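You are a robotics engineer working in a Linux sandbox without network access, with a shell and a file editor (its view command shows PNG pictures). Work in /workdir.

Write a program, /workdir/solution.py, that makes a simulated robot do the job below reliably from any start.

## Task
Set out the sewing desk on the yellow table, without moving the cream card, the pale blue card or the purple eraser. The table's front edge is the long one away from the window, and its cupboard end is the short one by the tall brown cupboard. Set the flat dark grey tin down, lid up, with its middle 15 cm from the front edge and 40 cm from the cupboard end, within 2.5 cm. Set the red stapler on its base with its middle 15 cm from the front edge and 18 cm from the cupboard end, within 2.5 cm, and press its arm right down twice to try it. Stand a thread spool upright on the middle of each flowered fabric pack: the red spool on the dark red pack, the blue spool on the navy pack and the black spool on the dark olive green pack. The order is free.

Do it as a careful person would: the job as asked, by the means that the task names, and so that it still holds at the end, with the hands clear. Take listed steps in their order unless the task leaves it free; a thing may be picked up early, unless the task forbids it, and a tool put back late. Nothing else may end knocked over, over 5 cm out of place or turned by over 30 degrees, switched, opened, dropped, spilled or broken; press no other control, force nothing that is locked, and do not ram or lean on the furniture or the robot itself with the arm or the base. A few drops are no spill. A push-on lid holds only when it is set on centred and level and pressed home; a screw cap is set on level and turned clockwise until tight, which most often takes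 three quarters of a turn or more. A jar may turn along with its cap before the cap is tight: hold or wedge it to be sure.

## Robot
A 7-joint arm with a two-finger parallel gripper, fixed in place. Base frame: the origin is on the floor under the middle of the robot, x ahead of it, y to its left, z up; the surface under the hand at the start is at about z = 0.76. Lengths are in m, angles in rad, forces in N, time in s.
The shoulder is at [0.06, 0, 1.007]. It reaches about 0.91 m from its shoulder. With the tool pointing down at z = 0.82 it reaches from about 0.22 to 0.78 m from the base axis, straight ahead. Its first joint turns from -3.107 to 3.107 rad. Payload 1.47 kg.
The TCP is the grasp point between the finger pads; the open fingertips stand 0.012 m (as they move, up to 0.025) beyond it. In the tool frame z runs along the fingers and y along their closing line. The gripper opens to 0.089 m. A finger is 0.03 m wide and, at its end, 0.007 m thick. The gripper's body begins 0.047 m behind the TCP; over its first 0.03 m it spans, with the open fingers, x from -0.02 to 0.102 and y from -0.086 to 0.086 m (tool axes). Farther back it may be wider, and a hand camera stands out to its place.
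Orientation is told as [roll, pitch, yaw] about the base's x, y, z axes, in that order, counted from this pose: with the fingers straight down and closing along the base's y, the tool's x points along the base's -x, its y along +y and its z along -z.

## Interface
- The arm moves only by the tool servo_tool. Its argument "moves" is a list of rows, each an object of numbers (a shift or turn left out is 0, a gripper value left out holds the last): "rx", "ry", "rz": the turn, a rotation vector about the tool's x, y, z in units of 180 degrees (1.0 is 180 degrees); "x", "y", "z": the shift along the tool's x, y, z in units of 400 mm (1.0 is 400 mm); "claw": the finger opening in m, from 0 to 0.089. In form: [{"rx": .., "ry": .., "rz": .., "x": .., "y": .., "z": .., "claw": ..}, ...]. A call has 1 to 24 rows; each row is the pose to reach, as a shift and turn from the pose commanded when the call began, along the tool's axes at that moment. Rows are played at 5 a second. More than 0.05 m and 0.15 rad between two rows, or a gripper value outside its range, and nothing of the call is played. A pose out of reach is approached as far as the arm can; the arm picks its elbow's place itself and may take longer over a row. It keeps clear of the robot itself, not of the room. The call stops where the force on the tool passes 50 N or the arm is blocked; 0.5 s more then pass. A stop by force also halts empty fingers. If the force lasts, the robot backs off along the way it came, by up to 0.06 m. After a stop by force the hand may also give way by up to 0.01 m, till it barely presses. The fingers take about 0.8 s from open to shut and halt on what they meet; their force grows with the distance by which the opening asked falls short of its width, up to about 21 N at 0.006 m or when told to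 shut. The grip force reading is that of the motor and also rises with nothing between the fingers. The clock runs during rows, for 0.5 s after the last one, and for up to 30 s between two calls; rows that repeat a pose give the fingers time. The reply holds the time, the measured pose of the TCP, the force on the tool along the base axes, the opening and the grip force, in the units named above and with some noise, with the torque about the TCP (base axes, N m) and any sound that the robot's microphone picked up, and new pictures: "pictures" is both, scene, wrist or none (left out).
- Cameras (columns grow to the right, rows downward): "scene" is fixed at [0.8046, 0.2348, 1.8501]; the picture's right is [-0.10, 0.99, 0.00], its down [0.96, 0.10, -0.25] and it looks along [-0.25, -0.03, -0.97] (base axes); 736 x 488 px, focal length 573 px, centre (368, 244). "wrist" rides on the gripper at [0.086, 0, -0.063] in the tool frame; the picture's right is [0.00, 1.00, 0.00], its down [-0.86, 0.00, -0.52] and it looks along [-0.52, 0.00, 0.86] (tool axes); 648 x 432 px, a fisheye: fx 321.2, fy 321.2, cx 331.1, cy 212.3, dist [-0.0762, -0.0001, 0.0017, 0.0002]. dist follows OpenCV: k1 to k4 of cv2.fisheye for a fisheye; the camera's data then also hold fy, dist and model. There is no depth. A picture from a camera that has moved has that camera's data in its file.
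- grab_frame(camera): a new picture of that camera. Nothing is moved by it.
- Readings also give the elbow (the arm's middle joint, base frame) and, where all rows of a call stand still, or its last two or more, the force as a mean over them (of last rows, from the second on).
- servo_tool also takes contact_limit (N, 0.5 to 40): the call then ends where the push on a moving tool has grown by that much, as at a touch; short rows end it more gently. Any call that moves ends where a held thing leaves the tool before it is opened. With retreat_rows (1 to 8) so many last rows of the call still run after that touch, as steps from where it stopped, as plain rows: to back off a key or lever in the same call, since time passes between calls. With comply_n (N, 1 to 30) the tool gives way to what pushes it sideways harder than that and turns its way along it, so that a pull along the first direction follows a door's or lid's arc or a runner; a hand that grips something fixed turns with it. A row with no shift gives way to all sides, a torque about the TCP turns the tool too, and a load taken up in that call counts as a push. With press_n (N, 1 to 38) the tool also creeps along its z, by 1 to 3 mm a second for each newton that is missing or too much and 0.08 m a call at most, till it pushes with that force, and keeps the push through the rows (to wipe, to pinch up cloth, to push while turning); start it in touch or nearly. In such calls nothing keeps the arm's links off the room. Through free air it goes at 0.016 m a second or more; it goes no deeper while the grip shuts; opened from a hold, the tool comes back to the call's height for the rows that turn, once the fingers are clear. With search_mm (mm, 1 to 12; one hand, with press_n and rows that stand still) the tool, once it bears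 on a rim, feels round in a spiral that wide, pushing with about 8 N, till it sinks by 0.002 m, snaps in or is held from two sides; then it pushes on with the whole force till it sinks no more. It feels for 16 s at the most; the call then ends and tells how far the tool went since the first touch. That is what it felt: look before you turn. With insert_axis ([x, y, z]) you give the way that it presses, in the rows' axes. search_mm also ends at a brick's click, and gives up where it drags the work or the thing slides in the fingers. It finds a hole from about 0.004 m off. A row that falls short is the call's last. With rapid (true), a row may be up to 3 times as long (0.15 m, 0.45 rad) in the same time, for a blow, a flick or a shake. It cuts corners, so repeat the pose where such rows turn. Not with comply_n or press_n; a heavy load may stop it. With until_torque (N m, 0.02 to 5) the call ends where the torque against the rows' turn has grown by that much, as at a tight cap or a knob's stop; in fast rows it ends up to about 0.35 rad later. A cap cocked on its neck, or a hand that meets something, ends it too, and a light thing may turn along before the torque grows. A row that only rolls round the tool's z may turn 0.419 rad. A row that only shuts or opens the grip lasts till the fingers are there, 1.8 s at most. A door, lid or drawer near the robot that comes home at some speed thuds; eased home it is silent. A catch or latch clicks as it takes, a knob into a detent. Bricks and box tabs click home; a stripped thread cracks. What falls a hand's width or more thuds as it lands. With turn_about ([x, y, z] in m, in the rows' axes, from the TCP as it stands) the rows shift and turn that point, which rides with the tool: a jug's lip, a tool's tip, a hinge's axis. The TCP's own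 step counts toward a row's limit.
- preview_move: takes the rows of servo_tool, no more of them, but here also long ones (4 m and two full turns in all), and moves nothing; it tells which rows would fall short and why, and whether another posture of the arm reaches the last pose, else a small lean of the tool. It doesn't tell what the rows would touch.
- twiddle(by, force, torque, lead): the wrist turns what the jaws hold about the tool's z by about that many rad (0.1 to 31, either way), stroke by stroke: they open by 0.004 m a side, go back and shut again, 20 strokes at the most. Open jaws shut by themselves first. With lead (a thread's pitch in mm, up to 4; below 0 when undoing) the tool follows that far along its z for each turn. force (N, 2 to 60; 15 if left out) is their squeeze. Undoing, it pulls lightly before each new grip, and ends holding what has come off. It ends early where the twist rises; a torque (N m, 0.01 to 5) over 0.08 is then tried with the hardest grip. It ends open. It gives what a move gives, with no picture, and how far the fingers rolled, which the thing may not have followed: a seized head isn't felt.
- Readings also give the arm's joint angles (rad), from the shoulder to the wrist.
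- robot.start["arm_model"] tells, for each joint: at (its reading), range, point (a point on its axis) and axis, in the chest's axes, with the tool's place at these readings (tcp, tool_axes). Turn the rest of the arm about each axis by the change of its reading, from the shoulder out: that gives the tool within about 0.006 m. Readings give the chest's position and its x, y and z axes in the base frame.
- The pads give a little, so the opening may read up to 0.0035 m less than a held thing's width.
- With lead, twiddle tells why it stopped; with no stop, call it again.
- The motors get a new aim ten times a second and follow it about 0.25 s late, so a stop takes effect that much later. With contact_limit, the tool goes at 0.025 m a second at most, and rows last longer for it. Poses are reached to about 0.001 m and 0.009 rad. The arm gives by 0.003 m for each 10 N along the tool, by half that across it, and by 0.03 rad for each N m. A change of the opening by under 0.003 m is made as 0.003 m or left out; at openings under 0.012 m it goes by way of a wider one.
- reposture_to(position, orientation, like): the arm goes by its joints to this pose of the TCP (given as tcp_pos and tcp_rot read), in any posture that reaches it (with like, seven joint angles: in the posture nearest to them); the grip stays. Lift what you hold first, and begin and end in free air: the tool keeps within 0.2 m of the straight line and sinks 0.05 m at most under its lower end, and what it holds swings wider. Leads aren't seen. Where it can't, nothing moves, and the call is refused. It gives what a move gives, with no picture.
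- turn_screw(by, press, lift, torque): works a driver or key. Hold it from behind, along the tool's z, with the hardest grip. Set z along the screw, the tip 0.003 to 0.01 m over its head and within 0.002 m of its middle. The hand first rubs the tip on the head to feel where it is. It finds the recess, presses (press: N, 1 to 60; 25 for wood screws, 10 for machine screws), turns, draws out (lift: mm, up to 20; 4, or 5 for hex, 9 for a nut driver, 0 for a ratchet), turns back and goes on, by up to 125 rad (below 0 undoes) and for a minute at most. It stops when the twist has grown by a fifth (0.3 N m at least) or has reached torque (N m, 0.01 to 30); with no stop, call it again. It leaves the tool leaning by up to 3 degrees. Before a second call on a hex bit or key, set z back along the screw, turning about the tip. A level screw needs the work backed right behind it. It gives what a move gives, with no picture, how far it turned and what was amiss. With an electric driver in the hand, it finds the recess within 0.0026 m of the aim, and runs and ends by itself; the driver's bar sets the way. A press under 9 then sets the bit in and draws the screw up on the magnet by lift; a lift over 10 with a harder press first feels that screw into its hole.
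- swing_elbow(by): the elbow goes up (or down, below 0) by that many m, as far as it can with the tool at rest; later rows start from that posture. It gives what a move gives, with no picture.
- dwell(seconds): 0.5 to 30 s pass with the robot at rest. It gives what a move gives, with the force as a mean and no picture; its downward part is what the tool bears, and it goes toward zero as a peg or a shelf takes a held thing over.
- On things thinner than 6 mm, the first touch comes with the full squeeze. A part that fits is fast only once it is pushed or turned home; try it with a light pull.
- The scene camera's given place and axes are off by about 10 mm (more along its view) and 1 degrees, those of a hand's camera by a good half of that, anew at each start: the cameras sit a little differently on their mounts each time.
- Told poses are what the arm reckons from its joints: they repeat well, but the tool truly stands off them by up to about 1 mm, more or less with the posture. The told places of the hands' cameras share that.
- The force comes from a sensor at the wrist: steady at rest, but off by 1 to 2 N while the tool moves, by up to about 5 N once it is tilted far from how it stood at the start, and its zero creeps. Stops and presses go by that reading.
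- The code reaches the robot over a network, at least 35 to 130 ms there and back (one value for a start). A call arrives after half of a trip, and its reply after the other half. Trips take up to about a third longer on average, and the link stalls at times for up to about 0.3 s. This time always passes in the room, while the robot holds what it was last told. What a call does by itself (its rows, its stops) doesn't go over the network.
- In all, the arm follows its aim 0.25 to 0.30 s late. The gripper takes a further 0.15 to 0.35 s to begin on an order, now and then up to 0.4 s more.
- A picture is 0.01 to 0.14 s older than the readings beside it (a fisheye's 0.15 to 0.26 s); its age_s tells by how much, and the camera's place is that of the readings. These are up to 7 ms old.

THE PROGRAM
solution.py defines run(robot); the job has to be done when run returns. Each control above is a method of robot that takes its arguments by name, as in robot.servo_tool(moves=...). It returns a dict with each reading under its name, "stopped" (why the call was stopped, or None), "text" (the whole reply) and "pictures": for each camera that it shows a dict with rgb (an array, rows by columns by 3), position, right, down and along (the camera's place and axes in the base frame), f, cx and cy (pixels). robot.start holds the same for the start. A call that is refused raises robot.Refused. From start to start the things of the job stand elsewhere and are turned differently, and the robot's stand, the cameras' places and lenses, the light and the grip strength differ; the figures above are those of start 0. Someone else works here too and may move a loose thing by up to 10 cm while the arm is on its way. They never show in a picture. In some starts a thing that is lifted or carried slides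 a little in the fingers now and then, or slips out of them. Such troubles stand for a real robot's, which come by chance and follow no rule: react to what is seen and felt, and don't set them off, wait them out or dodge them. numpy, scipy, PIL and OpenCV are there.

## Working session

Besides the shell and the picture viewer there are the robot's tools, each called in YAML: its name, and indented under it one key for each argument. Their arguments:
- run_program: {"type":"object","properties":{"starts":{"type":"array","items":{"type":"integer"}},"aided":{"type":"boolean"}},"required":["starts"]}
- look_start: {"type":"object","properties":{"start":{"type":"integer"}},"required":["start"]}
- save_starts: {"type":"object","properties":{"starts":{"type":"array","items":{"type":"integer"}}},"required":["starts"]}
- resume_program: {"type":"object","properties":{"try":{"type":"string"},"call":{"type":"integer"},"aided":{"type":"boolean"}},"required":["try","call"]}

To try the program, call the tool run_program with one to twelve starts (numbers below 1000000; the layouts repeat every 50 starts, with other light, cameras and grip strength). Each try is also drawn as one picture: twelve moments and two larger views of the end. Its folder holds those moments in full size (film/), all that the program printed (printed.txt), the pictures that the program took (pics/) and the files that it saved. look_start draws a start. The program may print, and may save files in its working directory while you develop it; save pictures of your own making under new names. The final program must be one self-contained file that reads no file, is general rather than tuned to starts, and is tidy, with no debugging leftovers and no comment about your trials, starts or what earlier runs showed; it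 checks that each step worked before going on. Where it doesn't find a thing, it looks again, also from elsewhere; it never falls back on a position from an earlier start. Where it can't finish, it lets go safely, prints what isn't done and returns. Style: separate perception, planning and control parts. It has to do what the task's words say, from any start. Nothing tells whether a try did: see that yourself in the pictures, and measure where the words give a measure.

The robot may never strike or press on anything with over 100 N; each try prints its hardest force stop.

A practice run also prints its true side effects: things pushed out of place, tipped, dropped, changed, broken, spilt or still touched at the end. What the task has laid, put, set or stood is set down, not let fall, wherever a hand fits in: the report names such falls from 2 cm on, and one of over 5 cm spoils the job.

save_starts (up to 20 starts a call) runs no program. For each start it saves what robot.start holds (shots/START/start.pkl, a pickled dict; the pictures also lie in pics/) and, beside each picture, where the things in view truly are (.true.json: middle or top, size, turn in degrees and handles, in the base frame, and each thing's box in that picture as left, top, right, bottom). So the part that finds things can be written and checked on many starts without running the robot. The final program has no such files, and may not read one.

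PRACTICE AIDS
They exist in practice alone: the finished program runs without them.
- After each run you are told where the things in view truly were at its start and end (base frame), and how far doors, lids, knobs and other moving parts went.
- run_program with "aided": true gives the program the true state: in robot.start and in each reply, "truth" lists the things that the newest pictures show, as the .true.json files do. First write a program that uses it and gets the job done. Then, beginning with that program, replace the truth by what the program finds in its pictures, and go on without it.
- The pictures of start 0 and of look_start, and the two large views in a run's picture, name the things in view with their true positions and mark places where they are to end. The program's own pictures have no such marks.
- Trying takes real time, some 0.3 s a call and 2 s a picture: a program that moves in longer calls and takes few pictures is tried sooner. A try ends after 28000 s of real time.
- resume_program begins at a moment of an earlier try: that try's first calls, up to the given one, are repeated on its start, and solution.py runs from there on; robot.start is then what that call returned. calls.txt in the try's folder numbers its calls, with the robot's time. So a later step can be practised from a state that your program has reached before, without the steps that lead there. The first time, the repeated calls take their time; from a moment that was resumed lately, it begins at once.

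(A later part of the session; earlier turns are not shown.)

run_program:
  starts: [200,211,232,243,224,215,236,217,228,239]
  aided: true

```text
start 200: the program ran to its end; ended at 189 s after 103 calls; force stops 0; side effects: none; picture: runs/016_start200/film.png
truly, at the start (base frame, m): button tin middle [0.549, 0.485, 0.771], turned -55.0 degrees; yellow table top [0.45, 0.52, 0.76], turned -90.0 degrees; stapler middle [0.516, 0.131, 0.776], turned -70.0 degrees; stapler arm middle [0.517, 0.13, 0.801], turned to -0.0 degrees (shut 0.0, open 9.0); thread spool middle [0.55, -0.06, 0.781], turned -90.0 degrees; red fabric pack middle [0.775, -0.035, 0.766], turned -72.0 degrees; thread spool middle [0.664, 0.195, 0.781], turned -102.0 degrees; navy fabric pack middle [0.663, 0.032, 0.773], turned -85.0 degrees; thread spool middle [0.648, 0.265, 0.781], turned 0.0 degrees; olive fabric pack middle [0.815, 0.116, 0.766], turned -68.0 degrees; cream gift card middle [0.394, 0.358, 0.76], turned 120.0 degrees; blue gift card middle [0.342, 0.539, 0.76], turned 1.0 degrees; eraser middle [0.336, -0.061, 0.766], turned 163.0 degrees
truly, at the end (base frame, m): button tin middle [0.549, 0.485, 0.771], turned -55.0 degrees; yellow table top [0.45, 0.52, 0.76], turned -90.0 degrees; stapler middle [0.516, 0.131, 0.776], turned -70.0 degrees; stapler arm middle [0.517, 0.13, 0.801], turned to -0.0 degrees (shut 0.0, open 9.0); thread spool middle [0.777, -0.036, 0.794], turned -130.0 degrees; red fabric pack middle [0.775, -0.035, 0.766], turned -72.0 degrees; thread spool middle [0.664, 0.195, 0.781], turned -102.0 degrees; navy fabric pack middle [0.66, 0.034, 0.766]; thread spool middle [0.648, 0.265, 0.781], turned 0.0 degrees;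 olive fabric pack middle [0.815, 0.116, 0.766], turned -68.0 degrees; cream gift card middle [0.394, 0.358, 0.76], turned 120.0 degrees; blue gift card middle [0.342, 0.539, 0.76], turned 1.0 degrees; eraser middle [0.336, -0.061, 0.766], turned 163.0 degrees; button tin lid middle [0.549, 0.485, 0.788], turned to -0.0 degrees (shut 0.0, open 110.0)
truly, parts that move: stapler arm turns from 0 (shut) to 9 (open) degrees: -0 at the start, -0 to -0 on the way, -0 at the end; button tin lid turns from 0 (shut) to 110 (open) degrees: -0 at the start, -0 to -0 on the way, -0 at the end
undone []

start 211: the program ran to its end; ended at 180 s after 99 calls; force stops 0; side effects: none; picture: runs/016_start211/film.png
truly, at the start (base frame, m): button tin middle [0.375, 0.499, 0.771], turned -55.0 degrees; yellow table top [0.4, 0.52, 0.76], turned -90.0 degrees; stapler middle [0.335, 0.063, 0.776], turned -70.0 degrees; stapler arm middle [0.335, 0.062, 0.801], turned to -0.0 degrees (shut 0.0, open 9.0); thread spool middle [0.5, -0.06, 0.781], turned -90.0 degrees; red fabric pack middle [0.725, -0.035, 0.766], turned -72.0 degrees; thread spool middle [0.621, 0.274, 0.781], turned 93.0 degrees; navy fabric pack middle [0.613, 0.032, 0.773], turned -85.0 degrees; thread spool middle [0.779, 0.377, 0.781], turned 58.0 degrees; olive fabric pack middle [0.765, 0.116, 0.766], turned -68.0 degrees; cream gift card middle [0.528, 0.313, 0.76], turned -52.0 degrees; blue gift card middle [0.315, 0.665, 0.76], turned 166.0 degrees; eraser middle [0.281, -0.247, 0.766], turned -90.0 degrees; button tin lid middle [0.375, 0.499, 0.788], turned to -0.0 degrees (shut 0.0, open 110.0); pink sewing kit middle [0.727, 0.254, 0.764], turned -90.0 degrees
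truly, at the end (base frame, m): button tin middle [0.375, 0.499, 0.771], turned -55.0 degrees; yellow table top [0.4, 0.52, 0.76], turned -90.0 degrees; stapler middle [0.335, 0.063, 0.776], turned -70.0 degrees; stapler arm middle [0.335, 0.062, 0.801], turned to -0.0 degrees (shut 0.0, open 9.0); thread spool middle [0.5, -0.06, 0.781], turned -90.0 degrees; red fabric pack middle [0.725, -0.035, 0.766], turned -72.0 degrees; thread spool middle [0.613, 0.034, 0.801], turned 76.0 degrees; navy fabric pack middle [0.613, 0.032, 0.773], turned -85.0 degrees; thread spool middle [0.779, 0.377, 0.781], turned 58.0 degrees; olive fabric pack middle [0.765, 0.116, 0.766], turned -68.0 degrees; cream gift card middle [0.528, 0.313, 0.76], turned -52.0 degrees; blue gift card middle [0.315, 0.665, 0.76], turned 166.0 degrees; eraser middle [0.281, -0.247, 0.766], turned -90.0 degrees; button tin lid middle [0.375, 0.499, 0.788], turned to -0.0 degrees (shut 0.0, open 110.0)
truly, parts that move: stapler arm turns from 0 (shut) to 9 (open) degrees: -0 at the start, -0 to -0 on the way, -0 at the end; button tin lid turns from 0 (shut) to 110 (open) degrees: -0 at the start, -0 to -0 on the way, -0 at the end
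undone []

start 232: the program ran to its end; ended at 184 s after 107 calls; force stops 0; side effects: none; picture: runs/016_start232/film.png
truly, at the start (base frame, m): button tin middle [0.527, 0.372, 0.771], turned -55.0 degrees; yellow table top [0.4, 0.47, 0.76], turned -90.0 degrees; stapler middle [0.418, 0.119, 0.776], turned -70.0 degrees; stapler arm middle [0.419, 0.118, 0.801], turned to -0.0 degrees (shut 0.0, open 9.0); thread spool middle [0.494, -0.089, 0.781], turned 13.0 degrees; red fabric pack middle [0.725, -0.085, 0.766], turned -72.0 degrees; thread spool middle [0.578, 0.153, 0.781], turned 171.0 degrees; navy fabric pack middle [0.613, -0.018, 0.773], turned -85.0 degrees; thread spool middle [0.771, 0.299, 0.781], turned 1.0 degrees; olive fabric pack middle [0.765, 0.066, 0.766], turned -68.0 degrees; cream gift card middle [0.288, 0.221, 0.76], turned -107.0 degrees; blue gift card middle [0.295, 0.608, 0.76], turned 99.0 degrees; eraser middle [0.282, 0.04, 0.766], turned -122.0 degrees; colouring kit middle [0.663, -0.234, 0.891], turned -91.0 degrees; dream catcher kit middle [0.609, -0.264, 0.86], turned -90.0 degrees; scratch art kit middle [0.634, -0.268, 0.867], turned -91.0 degrees
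truly, at the end (base frame, m): button tin middle [0.527, 0.372, 0.771], turned -55.0 degrees; yellow table top [0.4, 0.47, 0.76], turned -90.0 degrees; stapler middle [0.418, 0.119, 0.776], turned -70.0 degrees; stapler arm middle [0.419, 0.118, 0.801], turned to -0.0 degrees (shut 0.0, open 9.0); thread spool middle [0.494, -0.089, 0.781], turned 13.0 degrees; red fabric pack middle [0.725, -0.085, 0.766], turned -72.0 degrees; thread spool middle [0.578, 0.153, 0.781], turned 171.0 degrees; navy fabric pack middle [0.613, -0.018, 0.773], turned -85.0 degrees; thread spool middle [0.765, 0.067, 0.79], turned -20.0 degrees; olive fabric pack middle [0.765, 0.066, 0.765]; cream gift card middle [0.288, 0.221, 0.76], turned -107.0 degrees; blue gift card middle [0.295, 0.608, 0.76], turned 99.0 degrees; eraser middle [0.282, 0.04, 0.766], turned -122.0 degrees; button tin lid middle [0.527, 0.372, 0.788], turned to -0.0 degrees (shut 0.0, open 110.0)
truly, parts that move: stapler arm turns from 0 (shut) to 9 (open) degrees: -0 at the start, -0 to -0 on the way, -0 at the end; button tin lid turns from 0 (shut) to 110 (open) degrees: -0 at the start, -0 to -0 on the way, -0 at the end; kitchen scale tare button slides from 0 (shut) to 2 (open) mm: -0 at the start, -0 to -0 on the way, -0 at the end
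undone []

start 243: the program ran to its end; ended at 248 s after 132 calls; force stops 0; side effects: none; picture: runs/016_start243/film.png
truly, at the start (base frame, m): button tin middle [0.574, 0.421, 0.771], turned -55.0 degrees; yellow table top [0.45, 0.47, 0.76], turned -90.0 degrees; stapler middle [0.474, 0.185, 0.776], turned -70.0 degrees; stapler arm middle [0.475, 0.184, 0.801], turned to -0.0 degrees (shut 0.0, open 9.0); thread spool middle [0.569, -0.137, 0.781], turned 77.0 degrees; red fabric pack middle [0.775, -0.085, 0.766], turned -72.0 degrees; thread spool middle [0.619, 0.158, 0.781], turned 176.0 degrees; navy fabric pack middle [0.663, -0.018, 0.773], turned -85.0 degrees; thread spool middle [0.657, 0.243, 0.781], turned 8.0 degrees; olive fabric pack middle [0.815, 0.066, 0.766], turned -68.0 degrees; cream gift card middle [0.332, 0.21, 0.76], turned 130.0 degrees; blue gift card middle [0.495, 0.639, 0.76], turned 125.0 degrees; eraser middle [0.339, -0.209, 0.766], turned -22.0 degrees
truly, at the end (base frame, m): button tin middle [0.574, 0.421, 0.771], turned -55.0 degrees; yellow table top [0.45, 0.47, 0.76], turned -90.0 degrees; stapler middle [0.474, 0.185, 0.776], turned -70.0 degrees; stapler arm middle [0.475, 0.184, 0.801], turned to -0.0 degrees (shut 0.0, open 9.0); thread spool middle [0.569, -0.137, 0.781], turned 77.0 degrees; red fabric pack middle [0.775, -0.085, 0.766], turned -72.0 degrees; thread spool middle [0.662, -0.015, 0.801], turned -55.0 degrees; navy fabric pack middle [0.663, -0.018, 0.773], turned -85.0 degrees; thread spool middle [0.657, 0.243, 0.781], turned 8.0 degrees; olive fabric pack middle [0.815, 0.066, 0.766], turned -68.0 degrees; cream gift card middle [0.332, 0.21, 0.76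], turned 130.0 degrees; blue gift card middle [0.495, 0.639, 0.76], turned 125.0 degrees; eraser middle [0.339, -0.209, 0.766], turned -22.0 degrees; button tin lid middle [0.574, 0.421, 0.788], turned to -0.0 degrees (shut 0.0, open 110.0)
truly, parts that move: stapler arm turns from 0 (shut) to 9 (open) degrees: -0 at the start, -0 to -0 on the way, -0 at the end; button tin lid turns from 0 (shut) to 110 (open) degrees: -0 at the start, -0 to -0 on the way, -0 at the end
undone []

start 224: the program ran to its end; ended at 186 s after 102 calls; force stops 0; side effects: none; picture: runs/016_start224/film.png
truly, at the start (base frame, m): button tin middle [0.584, 0.473, 0.771], turned -55.0 degrees; yellow table top [0.45, 0.52, 0.76], turned -90.0 degrees; stapler middle [0.481, 0.153, 0.776], turned -70.0 degrees; stapler arm middle [0.482, 0.152, 0.801], turned to -0.0 degrees (shut 0.0, open 9.0); thread spool middle [0.59, -0.117, 0.781], turned -101.0 degrees; red fabric pack middle [0.775, -0.035, 0.766], turned -72.0 degrees; thread spool middle [0.675, 0.25, 0.781], turned -103.0 degrees; navy fabric pack middle [0.663, 0.032, 0.773], turned -85.0 degrees; thread spool middle [0.793, 0.343, 0.781], turned 13.0 degrees; olive fabric pack middle [0.815, 0.116, 0.766], turned -68.0 degrees; cream gift card middle [0.379, 0.439, 0.76], turned -111.0 degrees; blue gift card middle [0.45, 0.627, 0.76], turned -128.0 degrees; eraser middle [0.417, -0.206, 0.766], turned 147.0 degrees; dream catcher kit middle [0.659, -0.214, 0.86], turned -90.0 degrees; colouring kit middle [0.713, -0.184, 0.891], turned -91.0 degrees; scratch art kit middle [0.684, -0.218, 0.867], turned -91.0 degrees
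truly, at the end (base frame, m): button tin middle [0.584, 0.473, 0.771], turned -55.0 degrees; yellow table top [0.45, 0.52, 0.76], turned -90.0 degrees; stapler middle [0.481, 0.153, 0.776], turned -70.0 degrees; stapler arm middle [0.482, 0.152, 0.801], turned to -0.0 degrees (shut 0.0, open 9.0); thread spool middle [0.775, -0.035, 0.794], turned -115.0 degrees; red fabric pack middle [0.775, -0.035, 0.766], turned -72.0 degrees; thread spool middle [0.675, 0.25, 0.781], turned -103.0 degrees; navy fabric pack middle [0.66, 0.032, 0.766]; thread spool middle [0.793, 0.343, 0.781], turned 13.0 degrees; olive fabric pack middle [0.815, 0.116, 0.766], turned -68.0 degrees; cream gift card middle [0.379, 0.439, 0.76], turned -111.0 degrees; blue gift card middle [0.45, 0.627, 0.76], turned -128.0 degrees; eraser middle [0.417, -0.206, 0.766], turned 147.0 degrees; button tin lid middle [0.584, 0.473, 0.788], turned to -0.0 degrees (shut 0.0, open 110.0)
truly, parts that move: stapler arm turns from 0 (shut) to 9 (open) degrees: -0 at the start, -0 to -0 on the way, -0 at the end; button tin lid turns from 0 (shut) to 110 (open) degrees: -0 at the start, -0 to -0 on the way, -0 at the end
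undone []

start 215: the program ran to its end; ended at 189 s after 103 calls; force stops 0; side effects: none; picture: runs/016_start215/film.png
truly, at the start (base frame, m): button tin middle [0.506, 0.336, 0.771], turned -55.0 degrees; yellow table top [0.4, 0.57, 0.76], turned -90.0 degrees; stapler middle [0.309, 0.142, 0.776], turned -70.0 degrees; stapler arm middle [0.31, 0.141, 0.801], turned to -0.0 degrees (shut 0.0, open 9.0); thread spool middle [0.523, -0.036, 0.781], turned 98.0 degrees; red fabric pack middle [0.725, 0.015, 0.766], turned -72.0 degrees; thread spool middle [0.609, 0.264, 0.781], turned -83.0 degrees; navy fabric pack middle [0.613, 0.082, 0.773], turned -85.0 degrees; thread spool middle [0.671, 0.41, 0.781], turned 77.0 degrees; olive fabric pack middle [0.765, 0.166, 0.766], turned -68.0 degrees; cream gift card middle [0.314, 0.331, 0.76], turned 26.0 degrees; blue gift card middle [0.495, 0.487, 0.76], turned 166.0 degrees; eraser middle [0.348, -0.044, 0.766], turned -49.0 degrees; dream catcher kit middle [0.609, -0.164, 0.86], turned -90.0 degrees; scratch art kit middle [0.634, -0.168, 0.867], turned -91.0 degrees; colouring kit middle [0.663, -0.134, 0.891], turned -91.0 degrees
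truly, at the end (base frame, m): button tin middle [0.506, 0.336, 0.771], turned -55.0 degrees; yellow table top [0.4, 0.57, 0.76], turned -90.0 degrees; stapler middle [0.309, 0.142, 0.776], turned -70.0 degrees; stapler arm middle [0.31, 0.141, 0.801], turned to -0.0 degrees (shut 0.0, open 9.0); thread spool middle [0.523, -0.036, 0.781], turned 98.0 degrees; red fabric pack middle [0.725, 0.015, 0.766], turned -72.0 degrees; thread spool middle [0.609, 0.264, 0.781], turned -83.0 degrees; navy fabric pack middle [0.613, 0.082, 0.773], turned -85.0 degrees; thread spool middle [0.767, 0.168, 0.794], turned 76.0 degrees; olive fabric pack middle [0.765, 0.166, 0.766], turned -68.0 degrees; cream gift card middle [0.314, 0.331, 0.76], turned 26.0 degrees; blue gift card middle [0.495, 0.487, 0.76], turned 166.0 degrees; eraser middle [0.348, -0.044, 0.766], turned -49.0 degrees; button tin lid middle [0.506, 0.336, 0.788], turned to -0.0 degrees (shut 0.0, open 110.0)
truly, parts that move: stapler arm turns from 0 (shut) to 9 (open) degrees: -0 at the start, -0 to -0 on the way, -0 at the end; button tin lid turns from 0 (shut) to 110 (open) degrees: -0 at the start, -0 to -0 on the way, -0 at the end; kitchen scale tare button slides from 0 (shut) to 2 (open) mm: -0 at the start, -0 to -0 on the way, -0 at the end
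undone []

start 236: the program ran to its end; ended at 538 s after 264 calls; force stops 0; side effects: none; picture: runs/016_start236/film.png
truly, at the start (base frame, m): button tin middle [0.543, 0.326, 0.771], turned -55.0 degrees; yellow table top [0.4, 0.52, 0.76], turned -90.0 degrees; stapler middle [0.436, 0.099, 0.776], turned -70.0 degrees; stapler arm middle [0.437, 0.098, 0.801], turned to -0.0 degrees (shut 0.0, open 9.0); thread spool middle [0.489, -0.052, 0.781], turned -56.0 degrees; red fabric pack middle [0.725, -0.035, 0.766], turned -72.0 degrees; thread spool middle [0.547, 0.187, 0.781], turned 143.0 degrees; navy fabric pack middle [0.613, 0.032, 0.773], turned -85.0 degrees; thread spool middle [0.731, 0.396, 0.781], turned 117.0 degrees; olive fabric pack middle [0.765, 0.116, 0.766], turned -68.0 degrees; cream gift card middle [0.286, 0.224, 0.76], turned -90.0 degrees; blue gift card middle [0.33, 0.43, 0.76], turned 25.0 degrees; eraser middle [0.279, -0.222, 0.766], turned -22.0 degrees; dream catcher kit middle [0.609, -0.214, 0.86], turned -90.0 degrees; colouring kit middle [0.663, -0.184, 0.891], turned -91.0 degrees; scratch art kit middle [0.634, -0.218, 0.867], turned -91.0 degrees
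truly, at the end (base frame, m): button tin middle [0.543, 0.326, 0.771], turned -55.0 degrees; yellow table top [0.4, 0.52, 0.76], turned -90.0 degrees; stapler middle [0.436, 0.099, 0.776], turned -70.0 degrees; stapler arm middle [0.437, 0.098, 0.801], turned to -0.0 degrees (shut 0.0, open 9.0); thread spool middle [0.489, -0.052, 0.781], turned -56.0 degrees; red fabric pack middle [0.725, -0.035, 0.766], turned -72.0 degrees; thread spool middle [0.547, 0.187, 0.781], turned 143.0 degrees; navy fabric pack middle [0.613, 0.032, 0.773], turned -85.0 degrees; thread spool middle [0.735, 0.269, 0.79], turned 101.0 degrees; olive fabric pack middle [0.765, 0.116, 0.766], turned -68.0 degrees; cream gift card middle [0.286, 0.224, 0.76], turned -90.0 degrees; blue gift card middle [0.33, 0.43, 0.76], turned 25.0 degrees; eraser middle [0.279, -0.222, 0.766], turned -22.0 degrees; button tin lid middle [0.543, 0.326, 0.788], turned to -0.0 degrees (shut 0.0, open 110.0); weighing bowl middle [0.585, 0.63, 0.783], turned -90.0 degrees; bead mug middle [0.72, 0.56, 0.807], turned -90.0 degrees
truly, parts that move: stapler arm turns from 0 (shut) to 9 (open) degrees: -0 at the start, -0 to -0 on the way, -0 at the end; button tin lid turns from 0 (shut) to 110 (open) degrees: -0 at the start, -0 to -0 on the way, -0 at the end; kitchen scale tare button slides from 0 (shut) to 2 (open) mm: -0 at the start, -0 to -0 on the way, -0 at the end
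Looking again: the arm did not get through: the arm fell short
Looking again: the arm did not get through: the arm fell short
Looking again: the arm did not get through: the arm fell short
Looking again: the arm did not get through: the arm fell short
Looking again: the arm did not get through: the arm fell short
undone ['placing the black spool']

start 217: the program ran to its end; ended at 173 s after 94 calls; force stops 0; side effects: none; picture: runs/016_start217/film.png
truly, at the start (base frame, m): button tin middle [0.47, 0.187, 0.771], turned -55.0 degrees; yellow table top [0.45, 0.52, 0.76], turned -90.0 degrees; stapler middle [0.436, 0.025, 0.776], turned -70.0 degrees; stapler arm middle [0.436, 0.024, 0.801], turned to -0.0 degrees (shut 0.0, open 9.0); thread spool middle [0.55, -0.06, 0.781], turned -90.0 degrees; red fabric pack middle [0.775, -0.035, 0.766], turned -72.0 degrees; thread spool middle [0.597, 0.183, 0.781], turned 14.0 degrees; navy fabric pack middle [0.663, 0.032, 0.773], turned -85.0 degrees; thread spool middle [0.682, 0.387, 0.781], turned 20.0 degrees; olive fabric pack middle [0.815, 0.117, 0.766], turned -68.0 degrees; cream gift card middle [0.406, 0.428, 0.76], turned 6.0 degrees; blue gift card middle [0.446, 0.553, 0.76], turned 19.0 degrees; eraser middle [0.56, -0.17, 0.766], turned -31.0 degrees; button tin lid middle [0.47, 0.187, 0.788], turned to -0.0 degrees (shut 0.0, open 110.0)
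truly, at the end (base frame, m): button tin middle [0.47, 0.187, 0.771], turned -55.0 degrees; yellow table top [0.45, 0.52, 0.76], turned -90.0 degrees; stapler middle [0.436, 0.025, 0.776], turned -70.0 degrees; stapler arm middle [0.436, 0.024, 0.801], turned to -0.0 degrees (shut 0.0, open 9.0); thread spool middle [0.777, -0.036, 0.794], turned -116.0 degrees; red fabric pack middle [0.775, -0.035, 0.766], turned -72.0 degrees; thread spool middle [0.597, 0.183, 0.781], turned 14.0 degrees; navy fabric pack middle [0.663, 0.032, 0.773], turned -85.0 degrees; thread spool middle [0.682, 0.387, 0.781], turned 20.0 degrees; olive fabric pack middle [0.815, 0.117, 0.766], turned -68.0 degrees; cream gift card middle [0.406, 0.428, 0.76], turned 6.0 degrees; blue gift card middle [0.446, 0.553, 0.76], turned 19.0 degrees; eraser middle [0.56, -0.17, 0.766], turned -31.0 degrees; button tin lid middle [0.47, 0.187, 0.788], turned to -0.0 degrees (shut 0.0, open 110.0)
truly, parts that move: stapler arm turns from 0 (shut) to 9 (open) degrees: -0 at the start, -0 to -0 on the way, -0 at the end; button tin lid turns from 0 (shut) to 110 (open) degrees: -0 at the start, -0 to -0 on the way, -0 at the end; kitchen scale tare button slides from 0 (shut) to 2 (open) mm: -0 at the start, -0 to -0 on the way, -0 at the end
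undone []

start 228: the program ran to its end; ended at 367 s after 193 calls; force stops 0; side effects: spool tipped; thread spool was let fall 3 cm into its place; picture: runs/016_start228/film.png
truly, at the start (base frame, m): button tin middle [0.446, 0.357, 0.771], turned -55.0 degrees; yellow table top [0.45, 0.57, 0.76], turned -90.0 degrees; stapler middle [0.482, 0.174, 0.776], turned -70.0 degrees; stapler arm middle [0.483, 0.173, 0.801], turned to -0.0 degrees (shut 0.0, open 9.0); thread spool middle [0.551, -0.031, 0.781], turned -105.0 degrees; red fabric pack middle [0.775, 0.015, 0.766], turned -72.0 degrees; thread spool middle [0.619, 0.295, 0.781], turned -175.0 degrees; navy fabric pack middle [0.663, 0.082, 0.773], turned -85.0 degrees; thread spool middle [0.701, 0.449, 0.781], turned 74.0 degrees; olive fabric pack middle [0.815, 0.166, 0.766], turned -68.0 degrees; cream gift card middle [0.363, 0.238, 0.76], turned -179.0 degrees; blue gift card middle [0.426, 0.581, 0.76], turned 74.0 degrees; eraser middle [0.317, -0.023, 0.766], turned 86.0 degrees; dream catcher kit middle [0.659, -0.164, 0.86], turned -90.0 degrees; scratch art kit middle [0.684, -0.168, 0.867], turned -91.0 degrees; colouring kit middle [0.713, -0.134, 0.891], turned -91.0 degrees
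truly, at the end (base frame, m): button tin middle [0.446, 0.357, 0.771], turned -55.0 degrees; yellow table top [0.45, 0.57, 0.76], turned -90.0 degrees; stapler middle [0.482, 0.174, 0.776], turned -70.0 degrees; stapler arm middle [0.483, 0.173, 0.801], turned to -0.0 degrees (shut 0.0, open 9.0); thread spool middle [0.551, -0.031, 0.781], turned -105.0 degrees; red fabric pack middle [0.775, 0.015, 0.766], turned -72.0 degrees; thread spool middle [0.619, 0.295, 0.781], turned -175.0 degrees; navy fabric pack middle [0.663, 0.082, 0.773], turned -85.0 degrees; thread spool middle [0.772, 0.209, 0.78], turned 33.0 degrees; olive fabric pack middle [0.815, 0.166, 0.766], turned -68.0 degrees; cream gift card middle [0.363, 0.238, 0.76], turned -179.0 degrees; blue gift card middle [0.426, 0.581, 0.76], turned 74.0 degrees; eraser middle [0.317, -0.023, 0.766], turned 86.0 degrees; button tin lid middle [0.446, 0.357, 0.788], turned to -0.0 degrees (shut 0.0, open 110.0)
truly, parts that move: stapler arm turns from 0 (shut) to 9 (open) degrees: -0 at the start, -0 to -0 on the way, -0 at the end; button tin lid turns from 0 (shut) to 110 (open) degrees: -0 at the start, -0 to -0 on the way, -0 at the end; kitchen scale tare button slides from 0 (shut) to 2 (open) mm: -0 at the start, -0 to -0 on the way, -0 at the end
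Looking again: the black spool is not where it should be
Looking again: the black spool is not where it should be
Looking again: the black spool is not where it should be
Looking again: the black spool is not where it should be
Looking again: the black spool is not where it should be
undone ['placing the black spool']

start 239: the program ran to its end; ended at 228 s after 124 calls; force stops 0; side effects: none; picture: runs/016_start239/film.png
truly, at the start (base frame, m): button tin middle [0.503, 0.455, 0.771], turned -55.0 degrees; yellow table top [0.4, 0.57, 0.76], turned -90.0 degrees; stapler middle [0.442, 0.163, 0.776], turned -70.0 degrees; stapler arm middle [0.442, 0.162, 0.801], turned to -0.0 degrees (shut 0.0, open 9.0); thread spool middle [0.485, 0.005, 0.781], turned 73.0 degrees; red fabric pack middle [0.725, 0.015, 0.766], turned -72.0 degrees; thread spool middle [0.56, 0.293, 0.781], turned -34.0 degrees; navy fabric pack middle [0.613, 0.082, 0.773], turned -85.0 degrees; thread spool middle [0.522, 0.349, 0.781], turned 140.0 degrees; olive fabric pack middle [0.765, 0.167, 0.766], turned -68.0 degrees; cream gift card middle [0.314, 0.441, 0.76], turned -64.0 degrees; blue gift card middle [0.41, 0.599, 0.76], turned 106.0 degrees; eraser middle [0.351, -0.11, 0.766], turned 97.0 degrees; dream catcher kit middle [0.609, -0.164, 0.86], turned -90.0 degrees; colouring kit middle [0.663, -0.134, 0.891], turned -91.0 degrees; scratch art kit middle [0.634, -0.168, 0.867], turned -91.0 degrees
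truly, at the end (base frame, m): button tin middle [0.503, 0.455, 0.771], turned -55.0 degrees; yellow table top [0.4, 0.57, 0.76], turned -90.0 degrees; stapler middle [0.442, 0.163, 0.776], turned -70.0 degrees; stapler arm middle [0.442, 0.162, 0.801], turned to -0.0 degrees (shut 0.0, open 9.0); thread spool middle [0.485, 0.005, 0.781], turned 73.0 degrees; red fabric pack middle [0.725, 0.015, 0.766], turned -72.0 degrees; thread spool middle [0.615, 0.082, 0.801], turned -114.0 degrees; navy fabric pack middle [0.613, 0.082, 0.773], turned -85.0 degrees; thread spool middle [0.522, 0.349, 0.781], turned 140.0 degrees; olive fabric pack middle [0.765, 0.167, 0.766], turned -68.0 degrees; cream gift card middle [0.314, 0.441, 0.76], turned -64.0 degrees; blue gift card middle [0.41, 0.599, 0.76], turned 106.0 degrees; eraser middle [0.351, -0.11, 0.766], turned 97.0 degrees; button tin lid middle [0.503, 0.455, 0.788], turned to -0.0 degrees (shut 0.0, open 110.0)
truly, parts that move: stapler arm turns from 0 (shut) to 9 (open) degrees: -0 at the start, -0 to -0 on the way, -0 at the end; button tin lid turns from 0 (shut) to 110 (open) degrees: -0 at the start, -0 to -0 on the way, -0 at the end
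Looking again: the blue spool is not where it should be
undone []
```

```bash
cd /workdir && ls && ls runs | tail -20 && wc -l parts/*.py && cat runs/016_start236/events.txt | cut -c1-220 | tail -60
```

```text
dev
parts
pics
runs
shots
solution.py
start0
015_start200
015_start211
015_start215
015_start217
015_start224
015_start228
015_start232
015_start236
015_start239
015_start243
016_start200
016_start211
016_start215
016_start217
016_start224
016_start228
016_start232
016_start236
016_start239
016_start243
  184 parts/a_head.py
  268 parts/b_view.py
  492 parts/c_things.py
  319 parts/d_plan.py
  154 parts/e_control.py
  254 parts/f_job.py
 1671 total
[32] LOOK pic 9 tinn:303,666,0 star:196,439,0 erar:38,117,0 redk:485,306,0 olik:526,456,-3 navk:372,371,5 blal:491,737,1 redl:249,288,0 blul:307,528,0
[32] HOOK /workdir/runs/016_start236 black spool 0.5 1
[49]   sight black spool pic 9 moved 1.0 q 0.95
[54]   sight black spool pic 11 moved 1.0 q 0.91
[56]   closed 0.0272
[70] SURPRISE None holding False width 0.0887
[106] LOOK pic 21 tinn:303,666,0 star:196,440,0 erar:38,117,0 redk:485,305,-1 olik:526,457,-3 navk:373,372,4 redl:249,288,0 blul:308,528,0 blal:681,917,5
[106] TRANSFER black spool cost 380.8 reh 258.5 tilt 1.00>1.00 twist 0.2 -1.2 goal off 0
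[125] SURPRISE the arm did not get through: the arm fell short holding False width 0.0541
[162] LOOK pic 30 tinn:303,666,0 star:196,440,0 erar:38,117,0 redk:485,305,0 olik:526,457,-3 navk:372,372,6 redl:249,288,-1 blul:307,528,0 blal:682,917,5
[162] TRANSFER black spool cost 381.4 reh 258.8 tilt 1.00>1.00 twist 0.2 -1.2 goal off 0
[180] SURPRISE the arm did not get through: the arm fell short holding False width 0.0541
[251] LOOK pic 46 tinn:303,666,0 star:196,439,0 erar:38,118,0 redk:485,305,-1 olik:526,457,-2 navk:372,372,6 redl:249,288,-1 blul:307,527,0 blal:681,917,6
[251] TRANSFER black spool cost 367.7 reh 243.9 tilt 1.00>1.00 twist -0.0 -0.2 goal off 0
[276] SURPRISE the arm did not get through: the arm fell short holding False width 0.0541
[347] LOOK pic 62 tinn:303,666,0 star:196,440,0 erar:38,118,0 redk:485,306,-1 olik:526,457,-2 navk:372,372,6 redl:249,288,0 blul:307,527,0 blal:681,917,6
[347] TRANSFER black spool cost 380.3 reh 258.0 tilt 1.00>1.00 twist 0.2 -1.2 goal off 0
[371] SURPRISE the arm did not get through: the arm fell short holding False width 0.0541
[441] LOOK pic 78 tinn:303,666,0 star:196,440,0 erar:38,118,0 redk:485,305,0 olik:526,457,-3 navk:372,372,8 redl:249,288,0 blul:307,527,0 blal:680,917,6
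[441] TRANSFER black spool cost 363.4 reh 239.8 tilt 1.00>1.00 twist -0.0 -0.2 goal off 0
[466] SURPRISE the arm did not get through: the arm fell short holding False width 0.0541
[538] LOOK pic 94 tinn:303,666,0 star:196,439,0 erar:38,117,0 redk:485,306,-1 olik:526,456,-3 navk:372,372,7 redl:249,288,0 blul:307,527,0 blal:681,917,6
real 969s
```

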